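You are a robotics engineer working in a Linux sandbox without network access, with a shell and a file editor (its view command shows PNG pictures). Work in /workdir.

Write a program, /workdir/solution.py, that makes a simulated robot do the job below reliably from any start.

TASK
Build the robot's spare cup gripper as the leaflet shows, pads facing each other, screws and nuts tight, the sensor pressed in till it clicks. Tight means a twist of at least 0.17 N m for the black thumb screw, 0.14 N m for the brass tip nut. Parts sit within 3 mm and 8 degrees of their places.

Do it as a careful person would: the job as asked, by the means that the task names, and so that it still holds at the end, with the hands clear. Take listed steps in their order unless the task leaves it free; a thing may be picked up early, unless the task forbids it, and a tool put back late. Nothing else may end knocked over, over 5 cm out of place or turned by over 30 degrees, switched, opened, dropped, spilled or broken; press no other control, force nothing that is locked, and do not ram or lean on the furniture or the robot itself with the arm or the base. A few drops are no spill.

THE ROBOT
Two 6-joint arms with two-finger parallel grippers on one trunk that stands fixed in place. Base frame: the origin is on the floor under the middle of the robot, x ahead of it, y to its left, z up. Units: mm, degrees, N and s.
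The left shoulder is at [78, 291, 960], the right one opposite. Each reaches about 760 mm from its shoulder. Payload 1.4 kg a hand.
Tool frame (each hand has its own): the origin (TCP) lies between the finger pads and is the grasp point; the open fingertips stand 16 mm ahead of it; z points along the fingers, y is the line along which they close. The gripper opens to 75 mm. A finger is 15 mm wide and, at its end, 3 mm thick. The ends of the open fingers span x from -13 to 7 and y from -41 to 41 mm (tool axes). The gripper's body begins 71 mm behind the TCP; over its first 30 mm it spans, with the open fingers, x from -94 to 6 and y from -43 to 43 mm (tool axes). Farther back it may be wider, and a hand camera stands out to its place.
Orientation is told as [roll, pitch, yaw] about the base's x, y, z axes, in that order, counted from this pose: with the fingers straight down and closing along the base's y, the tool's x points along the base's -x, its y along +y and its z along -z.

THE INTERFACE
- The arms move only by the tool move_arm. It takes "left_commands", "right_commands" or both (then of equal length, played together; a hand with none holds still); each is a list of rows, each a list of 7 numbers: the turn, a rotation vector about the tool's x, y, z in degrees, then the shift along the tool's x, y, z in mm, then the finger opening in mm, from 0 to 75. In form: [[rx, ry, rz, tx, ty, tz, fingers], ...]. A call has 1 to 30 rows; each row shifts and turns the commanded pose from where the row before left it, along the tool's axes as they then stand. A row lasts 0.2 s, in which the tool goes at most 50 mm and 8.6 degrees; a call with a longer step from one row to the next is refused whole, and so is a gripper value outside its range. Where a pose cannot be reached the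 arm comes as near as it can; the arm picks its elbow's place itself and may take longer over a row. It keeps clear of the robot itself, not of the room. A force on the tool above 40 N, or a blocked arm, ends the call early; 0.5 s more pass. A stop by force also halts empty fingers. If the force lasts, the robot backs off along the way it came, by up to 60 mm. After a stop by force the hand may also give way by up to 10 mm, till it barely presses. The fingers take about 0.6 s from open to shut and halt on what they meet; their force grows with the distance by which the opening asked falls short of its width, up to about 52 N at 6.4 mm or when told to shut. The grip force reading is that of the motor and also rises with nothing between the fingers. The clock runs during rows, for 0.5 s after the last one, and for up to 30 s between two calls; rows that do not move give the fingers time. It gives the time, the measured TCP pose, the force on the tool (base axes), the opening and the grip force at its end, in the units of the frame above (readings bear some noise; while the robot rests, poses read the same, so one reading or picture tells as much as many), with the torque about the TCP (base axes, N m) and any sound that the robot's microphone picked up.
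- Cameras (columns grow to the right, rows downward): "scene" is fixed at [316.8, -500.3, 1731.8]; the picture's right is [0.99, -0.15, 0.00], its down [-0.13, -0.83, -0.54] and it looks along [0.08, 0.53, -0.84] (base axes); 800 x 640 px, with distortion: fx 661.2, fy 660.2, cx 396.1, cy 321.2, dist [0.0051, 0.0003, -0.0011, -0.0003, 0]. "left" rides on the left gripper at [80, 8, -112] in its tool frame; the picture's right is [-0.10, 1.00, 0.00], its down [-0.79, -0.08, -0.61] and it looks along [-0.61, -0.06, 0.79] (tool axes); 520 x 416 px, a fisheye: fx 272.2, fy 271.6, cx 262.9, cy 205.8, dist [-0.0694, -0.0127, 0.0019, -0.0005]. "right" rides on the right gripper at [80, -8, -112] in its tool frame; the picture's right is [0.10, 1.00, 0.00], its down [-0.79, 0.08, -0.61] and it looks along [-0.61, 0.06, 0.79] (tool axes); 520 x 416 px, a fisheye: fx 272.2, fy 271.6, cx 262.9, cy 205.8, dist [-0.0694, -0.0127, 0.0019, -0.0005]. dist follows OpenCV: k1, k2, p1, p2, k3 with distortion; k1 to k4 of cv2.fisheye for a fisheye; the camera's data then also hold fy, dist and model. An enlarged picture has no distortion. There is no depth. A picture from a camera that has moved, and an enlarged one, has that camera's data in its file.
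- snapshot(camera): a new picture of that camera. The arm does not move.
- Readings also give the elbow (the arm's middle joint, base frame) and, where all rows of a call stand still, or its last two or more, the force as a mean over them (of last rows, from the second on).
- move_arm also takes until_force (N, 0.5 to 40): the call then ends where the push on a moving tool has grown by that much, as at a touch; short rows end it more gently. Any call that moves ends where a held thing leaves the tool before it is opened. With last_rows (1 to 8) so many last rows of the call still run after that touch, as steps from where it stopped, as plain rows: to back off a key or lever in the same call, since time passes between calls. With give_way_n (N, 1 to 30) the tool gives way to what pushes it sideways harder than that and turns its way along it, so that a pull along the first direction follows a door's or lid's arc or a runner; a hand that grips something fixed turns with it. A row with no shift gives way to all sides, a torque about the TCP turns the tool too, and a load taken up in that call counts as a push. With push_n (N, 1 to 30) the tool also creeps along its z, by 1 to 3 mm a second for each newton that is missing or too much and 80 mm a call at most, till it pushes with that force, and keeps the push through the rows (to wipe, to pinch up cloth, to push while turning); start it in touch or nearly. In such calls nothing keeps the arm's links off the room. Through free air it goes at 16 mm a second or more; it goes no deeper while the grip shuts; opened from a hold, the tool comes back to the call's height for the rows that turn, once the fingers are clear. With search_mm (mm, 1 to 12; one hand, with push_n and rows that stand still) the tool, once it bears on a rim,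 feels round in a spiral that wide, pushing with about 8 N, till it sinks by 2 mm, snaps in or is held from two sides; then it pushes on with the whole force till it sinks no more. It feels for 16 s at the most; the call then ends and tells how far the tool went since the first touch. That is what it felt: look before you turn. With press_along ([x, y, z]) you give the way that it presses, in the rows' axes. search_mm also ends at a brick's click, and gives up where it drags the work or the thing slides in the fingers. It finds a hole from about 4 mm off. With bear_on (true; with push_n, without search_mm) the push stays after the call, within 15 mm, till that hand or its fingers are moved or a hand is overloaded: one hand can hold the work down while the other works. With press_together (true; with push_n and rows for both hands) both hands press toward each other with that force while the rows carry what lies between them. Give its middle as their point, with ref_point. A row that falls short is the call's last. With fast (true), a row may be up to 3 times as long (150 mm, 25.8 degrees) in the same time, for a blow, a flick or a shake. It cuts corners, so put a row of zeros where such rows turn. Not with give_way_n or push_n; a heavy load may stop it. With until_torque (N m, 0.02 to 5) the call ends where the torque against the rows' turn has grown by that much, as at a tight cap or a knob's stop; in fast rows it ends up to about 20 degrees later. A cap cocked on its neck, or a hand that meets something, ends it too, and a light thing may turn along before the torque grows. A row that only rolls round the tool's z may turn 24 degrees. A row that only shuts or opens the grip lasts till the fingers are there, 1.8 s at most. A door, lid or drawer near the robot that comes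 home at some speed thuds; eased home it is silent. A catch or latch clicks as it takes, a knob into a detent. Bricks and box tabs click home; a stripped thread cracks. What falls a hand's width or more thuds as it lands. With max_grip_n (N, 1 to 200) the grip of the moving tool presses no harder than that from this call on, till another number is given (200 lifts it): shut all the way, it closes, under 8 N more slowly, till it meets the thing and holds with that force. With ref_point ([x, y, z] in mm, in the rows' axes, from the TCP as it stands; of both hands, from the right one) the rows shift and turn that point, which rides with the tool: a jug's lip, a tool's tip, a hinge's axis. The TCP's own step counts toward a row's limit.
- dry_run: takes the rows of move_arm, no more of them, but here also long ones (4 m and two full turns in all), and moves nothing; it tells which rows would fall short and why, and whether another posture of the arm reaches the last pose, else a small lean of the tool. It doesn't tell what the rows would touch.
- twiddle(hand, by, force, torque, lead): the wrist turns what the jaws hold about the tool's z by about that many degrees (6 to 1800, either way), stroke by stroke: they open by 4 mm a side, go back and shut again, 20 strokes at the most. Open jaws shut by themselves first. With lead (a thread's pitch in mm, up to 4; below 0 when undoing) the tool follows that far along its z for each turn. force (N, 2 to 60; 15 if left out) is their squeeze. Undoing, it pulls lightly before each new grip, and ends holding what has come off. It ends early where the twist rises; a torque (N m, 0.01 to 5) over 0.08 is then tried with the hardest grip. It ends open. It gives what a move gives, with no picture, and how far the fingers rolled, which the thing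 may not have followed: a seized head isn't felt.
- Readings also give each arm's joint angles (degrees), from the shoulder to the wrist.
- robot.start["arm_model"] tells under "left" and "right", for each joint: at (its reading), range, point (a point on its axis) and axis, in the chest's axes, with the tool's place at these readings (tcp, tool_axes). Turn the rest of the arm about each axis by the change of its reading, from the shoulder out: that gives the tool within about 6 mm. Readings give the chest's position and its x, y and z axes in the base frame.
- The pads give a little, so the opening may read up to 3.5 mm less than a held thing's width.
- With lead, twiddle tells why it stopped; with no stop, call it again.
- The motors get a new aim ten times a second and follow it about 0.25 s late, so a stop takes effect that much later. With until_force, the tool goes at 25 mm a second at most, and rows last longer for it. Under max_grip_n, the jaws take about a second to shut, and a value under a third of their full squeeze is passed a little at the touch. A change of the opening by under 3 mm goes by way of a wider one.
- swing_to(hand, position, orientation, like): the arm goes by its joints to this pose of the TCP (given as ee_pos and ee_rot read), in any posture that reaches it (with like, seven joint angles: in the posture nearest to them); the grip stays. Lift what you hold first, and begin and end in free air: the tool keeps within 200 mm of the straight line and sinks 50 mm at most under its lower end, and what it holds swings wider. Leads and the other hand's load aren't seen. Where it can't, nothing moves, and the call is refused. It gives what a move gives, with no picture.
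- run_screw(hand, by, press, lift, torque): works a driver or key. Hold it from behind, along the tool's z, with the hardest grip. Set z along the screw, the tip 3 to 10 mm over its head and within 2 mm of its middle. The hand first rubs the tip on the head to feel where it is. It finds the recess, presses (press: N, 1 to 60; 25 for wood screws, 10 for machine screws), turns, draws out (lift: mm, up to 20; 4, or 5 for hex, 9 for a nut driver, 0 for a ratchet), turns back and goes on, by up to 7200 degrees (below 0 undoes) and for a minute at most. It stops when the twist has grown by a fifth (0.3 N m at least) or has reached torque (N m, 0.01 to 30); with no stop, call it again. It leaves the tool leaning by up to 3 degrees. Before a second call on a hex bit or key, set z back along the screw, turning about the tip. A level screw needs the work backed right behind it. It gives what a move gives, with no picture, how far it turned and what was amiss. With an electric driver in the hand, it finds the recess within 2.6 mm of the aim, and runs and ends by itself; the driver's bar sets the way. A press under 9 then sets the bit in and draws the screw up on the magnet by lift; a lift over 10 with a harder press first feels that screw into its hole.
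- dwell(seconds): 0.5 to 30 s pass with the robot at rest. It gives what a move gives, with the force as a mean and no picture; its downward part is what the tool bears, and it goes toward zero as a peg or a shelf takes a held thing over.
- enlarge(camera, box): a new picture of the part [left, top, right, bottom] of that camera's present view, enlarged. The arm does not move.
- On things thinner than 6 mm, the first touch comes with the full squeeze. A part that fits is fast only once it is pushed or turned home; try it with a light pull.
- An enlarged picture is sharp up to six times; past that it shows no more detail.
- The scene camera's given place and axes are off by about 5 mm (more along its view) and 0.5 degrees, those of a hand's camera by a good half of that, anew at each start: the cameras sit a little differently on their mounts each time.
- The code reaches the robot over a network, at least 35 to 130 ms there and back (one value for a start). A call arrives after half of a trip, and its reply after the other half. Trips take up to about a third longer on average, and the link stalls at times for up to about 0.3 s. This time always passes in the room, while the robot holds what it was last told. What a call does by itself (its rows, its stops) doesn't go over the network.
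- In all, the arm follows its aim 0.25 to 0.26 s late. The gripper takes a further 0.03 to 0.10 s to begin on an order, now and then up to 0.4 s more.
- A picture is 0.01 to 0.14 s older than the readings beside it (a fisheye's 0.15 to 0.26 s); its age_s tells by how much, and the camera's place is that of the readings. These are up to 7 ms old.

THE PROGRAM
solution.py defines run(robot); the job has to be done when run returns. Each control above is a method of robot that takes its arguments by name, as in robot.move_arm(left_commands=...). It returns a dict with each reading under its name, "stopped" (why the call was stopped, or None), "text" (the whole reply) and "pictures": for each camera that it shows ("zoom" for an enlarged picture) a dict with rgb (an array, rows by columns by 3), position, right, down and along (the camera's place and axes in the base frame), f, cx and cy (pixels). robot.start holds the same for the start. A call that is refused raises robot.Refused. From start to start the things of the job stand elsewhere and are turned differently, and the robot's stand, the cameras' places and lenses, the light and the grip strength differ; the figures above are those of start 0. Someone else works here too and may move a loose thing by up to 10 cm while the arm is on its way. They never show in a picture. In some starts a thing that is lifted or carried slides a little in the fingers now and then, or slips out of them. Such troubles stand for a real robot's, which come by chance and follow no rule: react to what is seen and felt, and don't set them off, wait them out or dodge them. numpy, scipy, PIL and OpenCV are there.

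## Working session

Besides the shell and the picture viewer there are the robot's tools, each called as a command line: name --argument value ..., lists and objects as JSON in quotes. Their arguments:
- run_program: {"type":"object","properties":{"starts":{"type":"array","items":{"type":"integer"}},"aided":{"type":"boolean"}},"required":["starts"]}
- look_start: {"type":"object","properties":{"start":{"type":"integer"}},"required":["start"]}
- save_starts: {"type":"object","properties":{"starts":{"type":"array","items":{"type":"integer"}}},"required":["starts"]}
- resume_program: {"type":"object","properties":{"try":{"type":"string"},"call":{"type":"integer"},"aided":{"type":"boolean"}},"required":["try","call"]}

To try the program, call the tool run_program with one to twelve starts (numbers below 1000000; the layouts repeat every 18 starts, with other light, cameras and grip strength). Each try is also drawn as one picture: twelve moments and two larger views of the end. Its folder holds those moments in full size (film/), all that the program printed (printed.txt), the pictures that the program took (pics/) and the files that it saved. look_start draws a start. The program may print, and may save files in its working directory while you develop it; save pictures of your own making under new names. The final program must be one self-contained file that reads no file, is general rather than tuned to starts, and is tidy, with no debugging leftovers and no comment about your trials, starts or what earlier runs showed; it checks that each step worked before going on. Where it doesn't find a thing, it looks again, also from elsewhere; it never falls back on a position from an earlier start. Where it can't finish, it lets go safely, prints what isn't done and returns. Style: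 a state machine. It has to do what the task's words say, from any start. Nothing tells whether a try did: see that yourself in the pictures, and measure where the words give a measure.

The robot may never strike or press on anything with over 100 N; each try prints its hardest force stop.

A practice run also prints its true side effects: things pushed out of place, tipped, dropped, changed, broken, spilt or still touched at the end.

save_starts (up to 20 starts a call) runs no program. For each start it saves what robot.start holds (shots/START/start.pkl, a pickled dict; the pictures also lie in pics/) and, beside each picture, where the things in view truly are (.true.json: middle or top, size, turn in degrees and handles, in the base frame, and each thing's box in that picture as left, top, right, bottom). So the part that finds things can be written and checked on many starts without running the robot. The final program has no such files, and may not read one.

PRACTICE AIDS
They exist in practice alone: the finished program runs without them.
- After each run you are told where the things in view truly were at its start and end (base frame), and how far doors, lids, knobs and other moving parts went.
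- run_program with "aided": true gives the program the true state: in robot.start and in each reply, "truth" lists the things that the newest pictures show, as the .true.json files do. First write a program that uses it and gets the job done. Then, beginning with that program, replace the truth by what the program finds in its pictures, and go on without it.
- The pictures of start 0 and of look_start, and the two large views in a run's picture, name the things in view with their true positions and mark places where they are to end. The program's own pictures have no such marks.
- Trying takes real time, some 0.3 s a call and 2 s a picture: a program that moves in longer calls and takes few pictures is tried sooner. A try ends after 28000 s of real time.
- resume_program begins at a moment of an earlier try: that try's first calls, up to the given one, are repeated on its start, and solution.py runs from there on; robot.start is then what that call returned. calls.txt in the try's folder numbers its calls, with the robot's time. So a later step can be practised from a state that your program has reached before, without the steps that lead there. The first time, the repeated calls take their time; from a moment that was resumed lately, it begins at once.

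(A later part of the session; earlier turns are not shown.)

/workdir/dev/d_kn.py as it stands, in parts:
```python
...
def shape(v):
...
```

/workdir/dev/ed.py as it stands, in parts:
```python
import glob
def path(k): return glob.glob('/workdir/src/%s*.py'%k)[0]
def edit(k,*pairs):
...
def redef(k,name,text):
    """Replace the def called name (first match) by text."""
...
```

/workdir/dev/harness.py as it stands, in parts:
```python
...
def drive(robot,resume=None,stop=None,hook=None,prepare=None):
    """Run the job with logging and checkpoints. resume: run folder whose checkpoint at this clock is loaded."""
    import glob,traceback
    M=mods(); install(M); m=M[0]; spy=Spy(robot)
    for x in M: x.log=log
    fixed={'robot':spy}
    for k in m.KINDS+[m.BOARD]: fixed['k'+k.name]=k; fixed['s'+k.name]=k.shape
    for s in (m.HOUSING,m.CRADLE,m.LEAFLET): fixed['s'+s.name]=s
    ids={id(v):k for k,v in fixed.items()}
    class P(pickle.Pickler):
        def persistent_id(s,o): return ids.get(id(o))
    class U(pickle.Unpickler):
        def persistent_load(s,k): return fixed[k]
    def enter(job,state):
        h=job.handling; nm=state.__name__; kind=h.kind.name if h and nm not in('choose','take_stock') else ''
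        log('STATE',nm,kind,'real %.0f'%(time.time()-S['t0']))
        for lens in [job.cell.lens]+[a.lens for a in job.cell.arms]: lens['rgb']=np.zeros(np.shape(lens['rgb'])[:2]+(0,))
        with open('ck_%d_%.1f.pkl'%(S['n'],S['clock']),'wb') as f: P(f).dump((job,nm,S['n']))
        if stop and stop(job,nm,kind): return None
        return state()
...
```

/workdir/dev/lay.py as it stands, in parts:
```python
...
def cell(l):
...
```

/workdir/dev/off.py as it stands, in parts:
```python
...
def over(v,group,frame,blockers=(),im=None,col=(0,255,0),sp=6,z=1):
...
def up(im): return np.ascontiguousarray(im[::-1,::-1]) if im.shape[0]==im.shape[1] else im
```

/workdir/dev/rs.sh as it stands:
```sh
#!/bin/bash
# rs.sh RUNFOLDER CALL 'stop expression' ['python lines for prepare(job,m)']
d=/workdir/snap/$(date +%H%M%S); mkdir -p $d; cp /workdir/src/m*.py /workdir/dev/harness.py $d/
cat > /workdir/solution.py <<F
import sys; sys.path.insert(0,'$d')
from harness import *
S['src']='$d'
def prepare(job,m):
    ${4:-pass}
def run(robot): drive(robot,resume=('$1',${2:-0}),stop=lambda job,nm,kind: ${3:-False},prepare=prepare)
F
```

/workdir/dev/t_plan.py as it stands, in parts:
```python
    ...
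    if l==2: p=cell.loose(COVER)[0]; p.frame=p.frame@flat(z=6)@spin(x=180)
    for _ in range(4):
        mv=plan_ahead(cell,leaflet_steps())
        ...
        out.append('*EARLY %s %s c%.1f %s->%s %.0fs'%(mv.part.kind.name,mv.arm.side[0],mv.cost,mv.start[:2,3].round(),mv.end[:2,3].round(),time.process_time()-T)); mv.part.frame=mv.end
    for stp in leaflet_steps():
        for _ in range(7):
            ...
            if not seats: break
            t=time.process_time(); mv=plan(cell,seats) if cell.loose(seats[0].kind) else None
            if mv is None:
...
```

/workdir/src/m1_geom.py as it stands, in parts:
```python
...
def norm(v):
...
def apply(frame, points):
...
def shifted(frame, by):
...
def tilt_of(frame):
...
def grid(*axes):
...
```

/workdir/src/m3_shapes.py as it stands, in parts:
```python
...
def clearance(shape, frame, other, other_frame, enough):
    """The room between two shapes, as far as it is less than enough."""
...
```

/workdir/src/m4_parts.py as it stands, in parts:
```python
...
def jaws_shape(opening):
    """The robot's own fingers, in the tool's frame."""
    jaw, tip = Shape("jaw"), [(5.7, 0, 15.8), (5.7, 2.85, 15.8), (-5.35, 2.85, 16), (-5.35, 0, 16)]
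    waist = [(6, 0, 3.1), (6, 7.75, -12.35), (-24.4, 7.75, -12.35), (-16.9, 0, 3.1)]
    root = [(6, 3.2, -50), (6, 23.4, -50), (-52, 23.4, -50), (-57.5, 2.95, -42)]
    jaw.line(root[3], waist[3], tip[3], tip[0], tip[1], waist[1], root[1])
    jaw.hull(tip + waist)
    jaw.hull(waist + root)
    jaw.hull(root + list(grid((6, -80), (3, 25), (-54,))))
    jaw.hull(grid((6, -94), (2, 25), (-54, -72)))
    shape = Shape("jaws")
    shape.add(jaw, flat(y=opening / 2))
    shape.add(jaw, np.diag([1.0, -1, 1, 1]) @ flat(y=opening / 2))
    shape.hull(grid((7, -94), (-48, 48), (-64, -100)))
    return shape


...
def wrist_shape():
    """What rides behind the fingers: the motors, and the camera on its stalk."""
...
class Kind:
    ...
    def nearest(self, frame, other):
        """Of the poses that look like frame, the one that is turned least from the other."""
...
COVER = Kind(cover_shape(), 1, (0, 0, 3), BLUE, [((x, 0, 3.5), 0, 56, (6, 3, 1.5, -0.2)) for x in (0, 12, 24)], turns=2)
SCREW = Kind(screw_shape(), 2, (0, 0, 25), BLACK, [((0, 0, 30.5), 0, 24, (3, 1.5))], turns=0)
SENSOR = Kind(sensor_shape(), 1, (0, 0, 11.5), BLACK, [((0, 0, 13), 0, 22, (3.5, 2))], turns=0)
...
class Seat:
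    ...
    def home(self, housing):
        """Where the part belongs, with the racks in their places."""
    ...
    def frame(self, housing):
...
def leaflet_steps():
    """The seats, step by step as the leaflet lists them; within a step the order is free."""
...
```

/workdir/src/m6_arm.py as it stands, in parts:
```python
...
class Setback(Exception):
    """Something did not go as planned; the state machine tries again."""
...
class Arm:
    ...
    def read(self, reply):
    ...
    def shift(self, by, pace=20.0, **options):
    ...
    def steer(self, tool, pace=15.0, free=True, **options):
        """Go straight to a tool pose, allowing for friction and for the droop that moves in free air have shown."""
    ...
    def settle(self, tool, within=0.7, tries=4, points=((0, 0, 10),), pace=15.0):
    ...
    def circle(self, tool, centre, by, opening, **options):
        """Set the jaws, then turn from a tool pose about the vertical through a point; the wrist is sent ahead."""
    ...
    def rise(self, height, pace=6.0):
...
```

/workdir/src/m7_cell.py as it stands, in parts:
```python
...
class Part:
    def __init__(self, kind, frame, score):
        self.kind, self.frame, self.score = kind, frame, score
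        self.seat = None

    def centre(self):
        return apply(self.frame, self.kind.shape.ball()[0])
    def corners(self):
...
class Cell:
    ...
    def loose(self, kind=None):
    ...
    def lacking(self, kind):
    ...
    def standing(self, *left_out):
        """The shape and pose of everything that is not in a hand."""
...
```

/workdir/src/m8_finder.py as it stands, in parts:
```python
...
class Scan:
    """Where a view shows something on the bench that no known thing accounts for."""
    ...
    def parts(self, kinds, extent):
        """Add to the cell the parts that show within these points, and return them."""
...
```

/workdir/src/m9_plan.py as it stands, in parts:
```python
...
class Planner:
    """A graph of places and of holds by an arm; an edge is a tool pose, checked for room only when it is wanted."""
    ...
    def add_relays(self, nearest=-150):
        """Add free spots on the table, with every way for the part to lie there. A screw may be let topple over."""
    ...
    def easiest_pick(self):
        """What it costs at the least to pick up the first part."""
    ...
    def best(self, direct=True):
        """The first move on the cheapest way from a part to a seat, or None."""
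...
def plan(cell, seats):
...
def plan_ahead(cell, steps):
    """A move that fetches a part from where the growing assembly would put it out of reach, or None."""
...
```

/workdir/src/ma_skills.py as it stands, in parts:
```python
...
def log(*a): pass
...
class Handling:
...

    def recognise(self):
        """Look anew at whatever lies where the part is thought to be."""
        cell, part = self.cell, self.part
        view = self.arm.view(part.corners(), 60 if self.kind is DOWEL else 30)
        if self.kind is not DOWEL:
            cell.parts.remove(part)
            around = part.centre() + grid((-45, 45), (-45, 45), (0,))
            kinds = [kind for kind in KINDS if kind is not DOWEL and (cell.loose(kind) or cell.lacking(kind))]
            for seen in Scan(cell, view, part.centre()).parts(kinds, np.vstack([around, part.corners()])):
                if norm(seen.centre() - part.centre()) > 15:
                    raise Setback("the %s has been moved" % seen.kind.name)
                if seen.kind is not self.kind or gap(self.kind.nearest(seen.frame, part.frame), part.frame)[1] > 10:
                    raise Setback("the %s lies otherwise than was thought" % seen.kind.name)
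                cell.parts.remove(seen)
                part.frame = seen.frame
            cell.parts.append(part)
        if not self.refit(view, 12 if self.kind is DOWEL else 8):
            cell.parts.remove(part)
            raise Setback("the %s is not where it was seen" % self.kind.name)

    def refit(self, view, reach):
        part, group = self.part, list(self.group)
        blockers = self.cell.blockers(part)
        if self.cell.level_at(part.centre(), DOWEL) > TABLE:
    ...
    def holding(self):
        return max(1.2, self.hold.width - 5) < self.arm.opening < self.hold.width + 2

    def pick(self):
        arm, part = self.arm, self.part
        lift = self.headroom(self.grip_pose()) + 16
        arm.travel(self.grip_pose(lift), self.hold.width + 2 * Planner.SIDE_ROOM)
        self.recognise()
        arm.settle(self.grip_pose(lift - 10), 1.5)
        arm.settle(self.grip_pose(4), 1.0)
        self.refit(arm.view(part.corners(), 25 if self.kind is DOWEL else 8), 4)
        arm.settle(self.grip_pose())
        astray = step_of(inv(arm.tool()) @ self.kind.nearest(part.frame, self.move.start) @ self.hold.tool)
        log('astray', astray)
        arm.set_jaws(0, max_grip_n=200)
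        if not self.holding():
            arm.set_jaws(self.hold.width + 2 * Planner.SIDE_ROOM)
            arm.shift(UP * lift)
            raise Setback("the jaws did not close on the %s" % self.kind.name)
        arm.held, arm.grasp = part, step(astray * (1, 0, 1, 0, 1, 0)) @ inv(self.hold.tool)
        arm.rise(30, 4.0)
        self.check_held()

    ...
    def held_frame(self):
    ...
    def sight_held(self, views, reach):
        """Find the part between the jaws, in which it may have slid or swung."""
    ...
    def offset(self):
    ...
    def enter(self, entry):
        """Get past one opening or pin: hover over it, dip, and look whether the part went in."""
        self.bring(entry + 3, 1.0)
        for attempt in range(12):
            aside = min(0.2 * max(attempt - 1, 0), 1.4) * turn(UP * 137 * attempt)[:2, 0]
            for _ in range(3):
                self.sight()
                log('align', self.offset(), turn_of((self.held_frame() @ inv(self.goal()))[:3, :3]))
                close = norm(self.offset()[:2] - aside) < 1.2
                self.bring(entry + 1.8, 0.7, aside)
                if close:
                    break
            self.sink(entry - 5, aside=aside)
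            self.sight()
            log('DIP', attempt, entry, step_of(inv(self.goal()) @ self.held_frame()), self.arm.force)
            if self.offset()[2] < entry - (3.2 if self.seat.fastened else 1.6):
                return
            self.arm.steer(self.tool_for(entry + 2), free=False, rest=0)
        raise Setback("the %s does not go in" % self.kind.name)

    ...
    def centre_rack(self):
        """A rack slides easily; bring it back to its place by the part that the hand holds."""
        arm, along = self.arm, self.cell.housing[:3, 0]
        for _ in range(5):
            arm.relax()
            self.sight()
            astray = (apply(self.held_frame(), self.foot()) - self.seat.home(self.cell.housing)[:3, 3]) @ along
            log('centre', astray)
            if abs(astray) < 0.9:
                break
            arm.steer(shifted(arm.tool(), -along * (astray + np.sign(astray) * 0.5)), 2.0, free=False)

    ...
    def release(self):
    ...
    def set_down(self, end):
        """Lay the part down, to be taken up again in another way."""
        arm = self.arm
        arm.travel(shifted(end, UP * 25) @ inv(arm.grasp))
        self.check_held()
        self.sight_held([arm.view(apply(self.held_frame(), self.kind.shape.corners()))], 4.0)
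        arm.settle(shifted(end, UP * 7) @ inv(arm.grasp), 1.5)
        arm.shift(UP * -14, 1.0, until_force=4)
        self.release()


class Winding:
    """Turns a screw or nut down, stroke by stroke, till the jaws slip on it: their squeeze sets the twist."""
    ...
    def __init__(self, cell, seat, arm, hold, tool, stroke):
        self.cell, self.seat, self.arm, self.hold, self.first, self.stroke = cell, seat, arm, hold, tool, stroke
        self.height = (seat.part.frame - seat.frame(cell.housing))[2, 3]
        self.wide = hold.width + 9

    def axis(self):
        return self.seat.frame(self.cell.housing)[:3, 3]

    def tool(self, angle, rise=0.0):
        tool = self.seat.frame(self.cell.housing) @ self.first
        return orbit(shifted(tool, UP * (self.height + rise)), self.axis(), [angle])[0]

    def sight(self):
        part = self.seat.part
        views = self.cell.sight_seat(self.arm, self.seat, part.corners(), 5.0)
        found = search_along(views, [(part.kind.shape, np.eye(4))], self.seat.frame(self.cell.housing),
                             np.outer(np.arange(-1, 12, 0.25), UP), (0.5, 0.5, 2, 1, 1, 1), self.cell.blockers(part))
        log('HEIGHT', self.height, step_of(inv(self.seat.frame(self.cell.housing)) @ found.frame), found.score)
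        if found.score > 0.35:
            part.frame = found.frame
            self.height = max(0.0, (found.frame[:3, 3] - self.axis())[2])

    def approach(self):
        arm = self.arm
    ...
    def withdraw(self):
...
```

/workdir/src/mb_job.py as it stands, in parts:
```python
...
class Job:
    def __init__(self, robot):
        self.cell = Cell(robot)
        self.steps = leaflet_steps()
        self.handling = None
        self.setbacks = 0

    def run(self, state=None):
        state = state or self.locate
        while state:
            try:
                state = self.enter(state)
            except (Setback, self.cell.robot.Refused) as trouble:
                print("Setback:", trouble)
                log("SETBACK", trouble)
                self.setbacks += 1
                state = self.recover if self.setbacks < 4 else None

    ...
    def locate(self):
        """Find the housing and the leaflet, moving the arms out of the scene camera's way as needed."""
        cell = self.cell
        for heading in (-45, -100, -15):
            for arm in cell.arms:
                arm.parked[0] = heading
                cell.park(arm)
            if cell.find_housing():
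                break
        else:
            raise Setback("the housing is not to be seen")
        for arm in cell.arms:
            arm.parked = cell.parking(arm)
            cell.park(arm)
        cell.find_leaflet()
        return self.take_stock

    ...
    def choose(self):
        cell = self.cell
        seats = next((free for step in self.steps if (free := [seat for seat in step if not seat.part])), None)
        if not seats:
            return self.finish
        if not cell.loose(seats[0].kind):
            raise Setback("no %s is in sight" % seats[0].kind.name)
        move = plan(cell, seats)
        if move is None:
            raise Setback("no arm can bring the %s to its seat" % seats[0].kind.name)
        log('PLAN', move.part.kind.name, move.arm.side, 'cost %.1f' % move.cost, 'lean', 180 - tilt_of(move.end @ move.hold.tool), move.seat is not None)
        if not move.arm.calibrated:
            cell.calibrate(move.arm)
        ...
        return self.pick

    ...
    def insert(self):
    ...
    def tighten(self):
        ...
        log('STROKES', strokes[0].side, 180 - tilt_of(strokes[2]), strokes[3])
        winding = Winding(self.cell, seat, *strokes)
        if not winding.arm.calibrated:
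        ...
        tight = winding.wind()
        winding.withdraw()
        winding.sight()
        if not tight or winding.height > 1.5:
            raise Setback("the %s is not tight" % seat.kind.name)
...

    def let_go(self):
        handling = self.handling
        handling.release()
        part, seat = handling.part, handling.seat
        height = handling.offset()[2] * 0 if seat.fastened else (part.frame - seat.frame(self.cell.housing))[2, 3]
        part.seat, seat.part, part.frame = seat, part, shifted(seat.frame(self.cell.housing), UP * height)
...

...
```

```bash
cd /workdir; OMP_NUM_THREADS=1 python - <<'E'
import sys; sys.path.insert(0,'dev')
import lay
from mb_job import *
c=lay.cell(16); st=leaflet_steps()
p=[q for q in c.loose(SCREW) if q.frame[0,3]>690][0]
c.parts=[q for q in c.parts if q.kind not in(RACK,PINION,COVER,DOWEL)]
P=Planner(c,[p],st[4]); E=np.vstack(P.edges[:2])
for e in E:
    h=P.holds[int(e[1])//2]; t=P.places[0]@SCREW.alike[int(e[2])]@h.tool
    if h.cost>0: continue
    r=sorted((round(clearance(s,t,a,f,20),1),s.name,a.name) for s in (jaws_shape(36),wrist_shape()) for a,f in c.standing(p))
    print(int(e[1])%2,round(180-tilt_of(t)),round(np.degrees(np.arctan2(t[1,2],t[0,2]))),round(e[3],1),r[:2])
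E
```

```text
0 55 0 3.1 [(-2.5, 'jaws', 'housing'), (1.4, 'wrist', 'housing')]
0 60 0 3.3 [(-6.6, 'jaws', 'housing'), (-2.7, 'wrist', 'housing')]
0 50 0 3.9 [(0.4, 'jaws', 'housing'), (4.4, 'wrist', 'housing')]
0 55 15 5.3 [(-13.6, 'wrist', 'housing'), (-0.9, 'jaws', 'housing')]
0 60 15 4.1 [(-12.0, 'wrist', 'housing'), (-5.8, 'jaws', 'housing')]
0 60 -60 6.7 [(-3.3, 'wrist', 'cradle'), (11.6, 'jaws', 'housing')]
0 55 -45 3.6 [(-0.3, 'jaws', 'housing'), (11.5, 'wrist', 'cradle')]
0 60 -45 3.5 [(-4.1, 'jaws', 'housing'), (-2.2, 'wrist', 'cradle')]
0 50 -45 5.6 [(-0.0, 'jaws', 'housing'), (20, 'jaws', 'board')]
0 55 -30 2.9 [(-5.4, 'jaws', 'housing'), (20, 'jaws', 'board')]
0 60 -30 3.2 [(-6.3, 'jaws', 'housing'), (18.1, 'wrist', 'housing')]
0 50 -30 3.2 [(-5.4, 'jaws', 'housing'), (20, 'jaws', 'board')]
0 55 -15 2.8 [(-6.2, 'jaws', 'housing'), (13.8, 'wrist', 'housing')]
0 60 -15 3.1 [(-7.5, 'jaws', 'housing'), (2.1, 'wrist', 'housing')]
0 50 -15 3.0 [(-3.0, 'jaws', 'housing'), (19.3, 'wrist', 'housing')]
```

```bash
cd /workdir/dev; python - <<'E'
from ed import *
edit('m4','grid((7, -94), (-48, 48), (-64, -100))','grid((6, -94), (-45, 45), (-68, -100))','0, 24, (3, 1.5))]','0, 24, (3, 1.5, 0))]')
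redef('ma','recognise','''
    def recognise(self):
        """Look anew at whatever lies where the part is thought to be. Returns what is amiss, or None."""
        cell, part = self.cell, self.part
        view = self.arm.view(part.corners(), 60 if self.kind is DOWEL else 30)
        if self.kind is not DOWEL or tilt_of(part.frame) > 45:
            cell.parts.remove(part)
            around = part.centre() + grid((-45, 45), (-45, 45), (0,))
            kinds = [kind for kind in KINDS if kind is self.kind or kind is not DOWEL and (cell.loose(kind) or cell.lacking(kind))]
            seen = Scan(cell, view, part.centre()).parts(kinds, np.vstack([around, part.corners()]))
            for other in sorted(seen, key=lambda other: norm(other.centre() - part.centre()))[:1]:
                if norm(other.centre() - part.centre()) > 15:
                    break
                if other.kind is not self.kind or gap(self.kind.nearest(other.frame, part.frame), part.frame)[1] > 10:
                    return "the %s lies otherwise than was thought" % other.kind.name
                cell.parts.remove(other)
                part.frame = other.frame
            cell.parts.append(part)
        if not self.refit(view, 12 if self.kind is DOWEL else 8):
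            cell.parts.remove(part)
            return "the %s is not where it was seen" % self.kind.name
        return None
''')
edit('ma','''        self.recognise()
''','''        if amiss := self.recognise():
            raise Setback(amiss)
''','''        return max(1.2, self.hold.width - 5) < self.arm.opening < self.hold.width + 2''',
'''        width, leeway = self.hold.width, 4 * self.hold.rough
        return max(1.2, width - 5 - 2 * leeway) < self.arm.opening < width + 2 + leeway''',
'''        self.sight_held([arm.view(apply(self.held_frame(), self.kind.shape.corners()))], 4.0)
''','''        if not self.hold.rough:
            self.sight_held([arm.view(apply(self.held_frame(), self.kind.shape.corners()))], 4.0)
''','''        arm.shift(UP * -14, 1.0, until_force=4)
        self.release()
''','''        arm.shift(UP * -14, 1.0, until_force=4)
        self.release()
        self.part.frame = shifted(end, (self.part.frame - end)[:3, 3] * (1, 1, 0))
        self.recognise()
''',
'''            if self.offset()[2] < entry - (3.2 if self.seat.fastened else 1.6):''',
'''            if self.offset()[2] < entry - (3.2 if self.seat.fastened else 1.6) and norm(self.offset()[:2]) < 6:''',
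'''            arm.steer(shifted(arm.tool(), -along * (astray + np.sign(astray) * 0.5)), 2.0, free=False)''',
'''            arm.steer(shifted(arm.tool(), UP * 0.4 - along * (astray + np.sign(astray) * 0.5)), 2.0, free=False)''',
'''np.outer(np.arange(-1, 12, 0.25), UP), (0.5''','''np.outer(np.arange(-1, 12, 0.25), np.eye(6)[2]), (0.5''',
'''        return self.seat.frame(self.cell.housing)[:3, 3]

    def tool(self, angle, rise=0.0):
        tool = self.seat.frame(self.cell.housing) @ self.first
''','''        return self.seat.home(self.cell.housing)[:3, 3]

    def tool(self, angle, rise=0.0):
        tool = self.seat.home(self.cell.housing) @ self.first
''','''            self.height = max(0.0, (found.frame[:3, 3] - self.axis())[2])
''','''            self.height = max(0.0, (found.frame[:3, 3] - self.axis())[2])
        return found.score > 0.35
''')
redef('ma','wind','''
    def stroke_on(self, angle, squeeze):
        """Take hold so far before the end of the stroke and turn to its end. Returns the torque that is read there."""
        arm, start = self.arm, angle - self.stroke
        if self.readings:
            arm.circle(self.tool(-self.stroke), self.axis(), angle, self.wide, max_grip_n=200)
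            arm.settle(self.tool(start), 2.0, 2)
        arm.circle(self.tool(start, -0.6), self.axis(), -angle, 0, max_grip_n=squeeze)
        log('WIND', angle, squeeze, round(self.height, 1), arm.torque, arm.force, arm.opening)
        if abs(arm.opening + 1.5 - self.hold.width) > 3:
            raise Setback("the jaws lost the %s" % self.seat.kind.name)
        self.height = max(0.0, self.height - self.PITCH * angle / 360)
        return arm.torque[2]

    def twist(self, reading):
        return reading - np.median(self.readings)

    def run_down(self):
        """Long strokes with a light squeeze, till the jaws begin to slip or the thread should be used up."""
        for _ in range(int(max(self.height / self.PITCH, 0.6) * 360 / self.stroke) + 1):
            self.readings.append(self.stroke_on(self.stroke, 14))
            if self.twist(self.readings[-1]) > 0.06:
                break

    def pull_tight(self):
        """Short strokes with a squeeze that grows till the twist is enough twice over. Returns False if it turns freely."""
        squeeze, enough = 30, 0
        for _ in range(7):
            twist = self.twist(self.stroke_on(min(35, self.stroke), squeeze))
            enough = enough + 1 if twist > self.TIGHT else 0
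            if twist < 0.08 or enough == 2:
                break
            squeeze += 0 if enough else 5
        return enough == 2

    def wind(self):
        for _ in range(8):
            self.run_down()
            if self.pull_tight():
                return True
        return False
''')
edit('ma','''        self.wide = hold.width + 9
''','''        self.wide = hold.width + 9
        self.readings = []
''')
edit('mb','''        self.handling = None
        self.setbacks = 0
''','''        self.handling = self.winding = None
        self.laid_out = False
        self.setbacks = 0
''','self.setbacks < 4','self.setbacks < 7','''        cell = self.cell
        seats = next((free''','''        cell = self.cell
        if any(seat.part and not seat.fastened for step in self.steps for seat in step):
            return self.tighten
        seats = next((free''','''        move = plan(cell, seats)
''','''        move = None if self.laid_out else plan_ahead(cell, self.steps)
        self.laid_out = move is None
        move = move or plan(cell, seats)
''','''        winding = Winding(''','''        winding = self.winding = Winding(''','''        winding.withdraw()
''','''        winding.withdraw()
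        self.winding = None
''','''        height = handling.offset()[2] * 0 if seat.fastened else (part.frame - seat.frame(self.cell.housing))[2, 3]''','''        height = 0 if seat.fastened else (part.frame - seat.frame(self.cell.housing))[2, 3]''',
'''        handling = self.handling
        if handling and handling.arm.held:''','''        handling, winding, self.winding = self.handling, self.winding, None
        if winding:
            winding.withdraw()
        if handling and handling.arm.held:''',"180 - tilt_of(move.end @ move.hold.tool), move.seat is not None","[round(np.sign(-(f @ move.hold.tool)[2, 0]) * (180 - tilt_of(f @ move.hold.tool))) for f in (move.start, move.end)], 'seat' if move.seat else 'rough' if move.hold.rough else 'relay'")
E
cd ..; export OMP_NUM_THREADS=1; python dev/t_plan.py 16 | sed -E "s/[',]//g"; python -m pyflakes src/mb_job.py 2>/dev/null | grep -v "may be undefined\|unable to detect" ; df -h /workdir | tail -1; du -sh runs/030_start104; free -g | head -2
```

```text
== 16 [549.  10.] 45 cpu 42 rack l c8.2 55/54 e52/101; *rack r c20.7 59/59 e47/121; rack r c7.2 50/50 e111/62; dowel l c7.6 50/50 e136/64; *cover l c15.9 45/45 e51/124 6s; NONE thumb screw1
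    part [696.  84. 739.] yaw 0 tilt 0 edges 46 ok []
    seat [621.  82. 802.] yaw -135 tilt 0 edges 195 ok [(l 24 40) (l 24 50) (l 24 60) (l 24 70)]; *finger r c8.0 19/19 e110/82; *plate l c5.4 0/0 e88/77
/dev/vda        252G  3.4G   78G   5% /
90M	runs/030_start104
               total        used        free      shared  buff/cache   available
Mem:               3           0           3           0           0           3
```

```bash
cd /workdir; OMP_NUM_THREADS=1 python - <<'E'
import sys,resource; sys.path.insert(0,'dev')
import lay
from mb_job import *
c=lay.cell(16); st=leaflet_steps()
print(resource.getrusage(0).ru_maxrss)
plan(c,st[3]); print(resource.getrusage(0).ru_maxrss)
p=[q for q in c.loose(SCREW) if q.frame[0,3]>690][0]
c.parts=[q for q in c.parts if q.kind not in(RACK,PINION,COVER,DOWEL)]
P=Planner(c,[p],st[4]); E=np.vstack(P.edges[:2]); print(P.easiest_pick())
for e in E:
    h=P.holds[int(e[1])//2]; t=P.places[0]@SCREW.alike[int(e[2])]@h.tool
    r=sorted((round(clearance(s,t,a,f,20),1),s.name,a.name) for s in (jaws_shape(36),wrist_shape()) for a,f in c.standing(p))
    if r[0][0]>0: print(int(e[1])%2,h.cost,round(180-tilt_of(t)),round(np.degrees(np.arctan2(t[1,2],t[0,2]))),round(e[3],1),r[:2])
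E
free -m
```

```text
84196
90352
7.50099414095336
0 0.0 50 0 3.9 [(0.4, 'jaws', 'housing'), (4.4, 'wrist', 'housing')]
0 0.375 50 0 4.0 [(1.0, 'jaws', 'housing'), (5.3, 'wrist', 'housing')]
0 0.75 50 0 4.0 [(1.0, 'jaws', 'housing'), (6.3, 'wrist', 'housing')]
0 0.375 50 -45 5.6 [(0.9, 'jaws', 'housing'), (20, 'jaws', 'board')]
0 0.75 50 -45 5.5 [(1.3, 'jaws', 'housing'), (20, 'jaws', 'board')]
               total        used        free      shared  buff/cache   available
Mem:            3984         371        3247          13         593        3613
Swap:              0           0           0
```

```bash
cd /workdir/dev; python - <<'E'
from ed import *
redef('m9','plan_ahead','''
def foresee(cell, steps):
    """Note on each part how hard it will be to pick up when its turn comes, with the assembly grown so far."""
    real = cell.parts
    for seats in steps:
        ghosts = [Part(seat.kind, seat.home(cell.housing), 1.0) for seat in seats]
        parts, cell.parts = cell.loose(seats[0].kind), cell.parts + ghosts[1:]
        for part in parts:
            part.outlook = Planner(cell, [part], seats).easiest_pick()
        cell.parts = [part for part in cell.parts if part not in parts] + ghosts[:1]
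    cell.parts = real


def plan_ahead(cell, later_steps):
    """A move that fetches a part from where the growing assembly would put it out of reach, or None."""
    for seats in later_steps:
        for part in cell.loose(seats[0].kind):
            if part.outlook > 5 and (planner := Planner(cell, [part], seats)).easiest_pick() < part.outlook - 3:
                planner.add_relays(nearest=30)
                if move := planner.best(direct=False):
                    return move
    return None
''')
edit('m7','''        self.seat = None

    def centre''','''        self.seat, self.outlook = None, 0.0

    def centre''')
edit('ma','''        arm.rise(30, 4.0)
''','''        part.outlook = 0.0
        arm.rise(30, 4.0)
''')
edit('mb','''        move = None if self.laid_out else plan_ahead(cell, self.steps)
        self.laid_out = move is None
        move = move or plan(cell, seats)
''','''        move = plan_ahead(cell, open_steps[1:]) or plan(cell, seats)
''','''        self.laid_out = False
''','','''        seats = next((free for step in self.steps if (free := [seat for seat in step if not seat.part])), None)
        if not seats:
            return self.finish
''','''        open_steps = [free for step in self.steps if (free := [seat for seat in step if not seat.part])]
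        if not open_steps:
            return self.finish
        if not self.handling:
            foresee(cell, open_steps)
        seats = open_steps[0]
''')
p='t_plan.py'; s=open(p).read()
i=s.index("    for _ in range(4):"); j=s.index("    for stp in leaflet")
s=s[:i]+"    ST=leaflet_steps(); foresee(cell,ST)\n"+s[j:].replace("for stp in leaflet_steps()","for k,stp in enumerate(ST)").replace("mv=plan(cell,seats) if","mv=(plan_ahead(cell,ST[k+1:]) or plan(cell,seats)) if")
open(p,'w').write(s)
E
cd ..; export OMP_NUM_THREADS=1; python dev/t_plan.py 16 | sed -E "s/[',]//g"
python - <<'E'
p='/workdir/dev/harness.py'; s=open(p).read()
s=s.replace("'real %.0f'%(time.time()-S['t0'])","'real %.0f cpu %.0f'%(time.time()-S['t0'],time.process_time())")
s=s.replace("    for x in M: x.log=log\n","    for x in M: x.log=log; x.print=lambda *a: log('PRINT',*a)\n    cv2.setNumThreads(1)\n")
open(p,'w').write(s)
E
dev/rs.sh none 0 "time.time()-S['t0']>3000"
```

```text
Traceback (most recent call last):
  File "/workdir/dev/t_plan.py", line 31, in <module>
    if s: s.part=mv.part; mv.part.seat=s; mv.part.frame=s.frame(cell.housing)
                                                        ~~~~~~~^^^^^^^^^^^^^^
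  File "/workdir/src/m4_parts.py", line 308, in frame
    return (self.base.part.frame if self.base else housing) @ self.place
            ^^^^^^^^^^^^^^^^^^^^
AttributeError: 'NoneType' object has no attribute 'frame'
```

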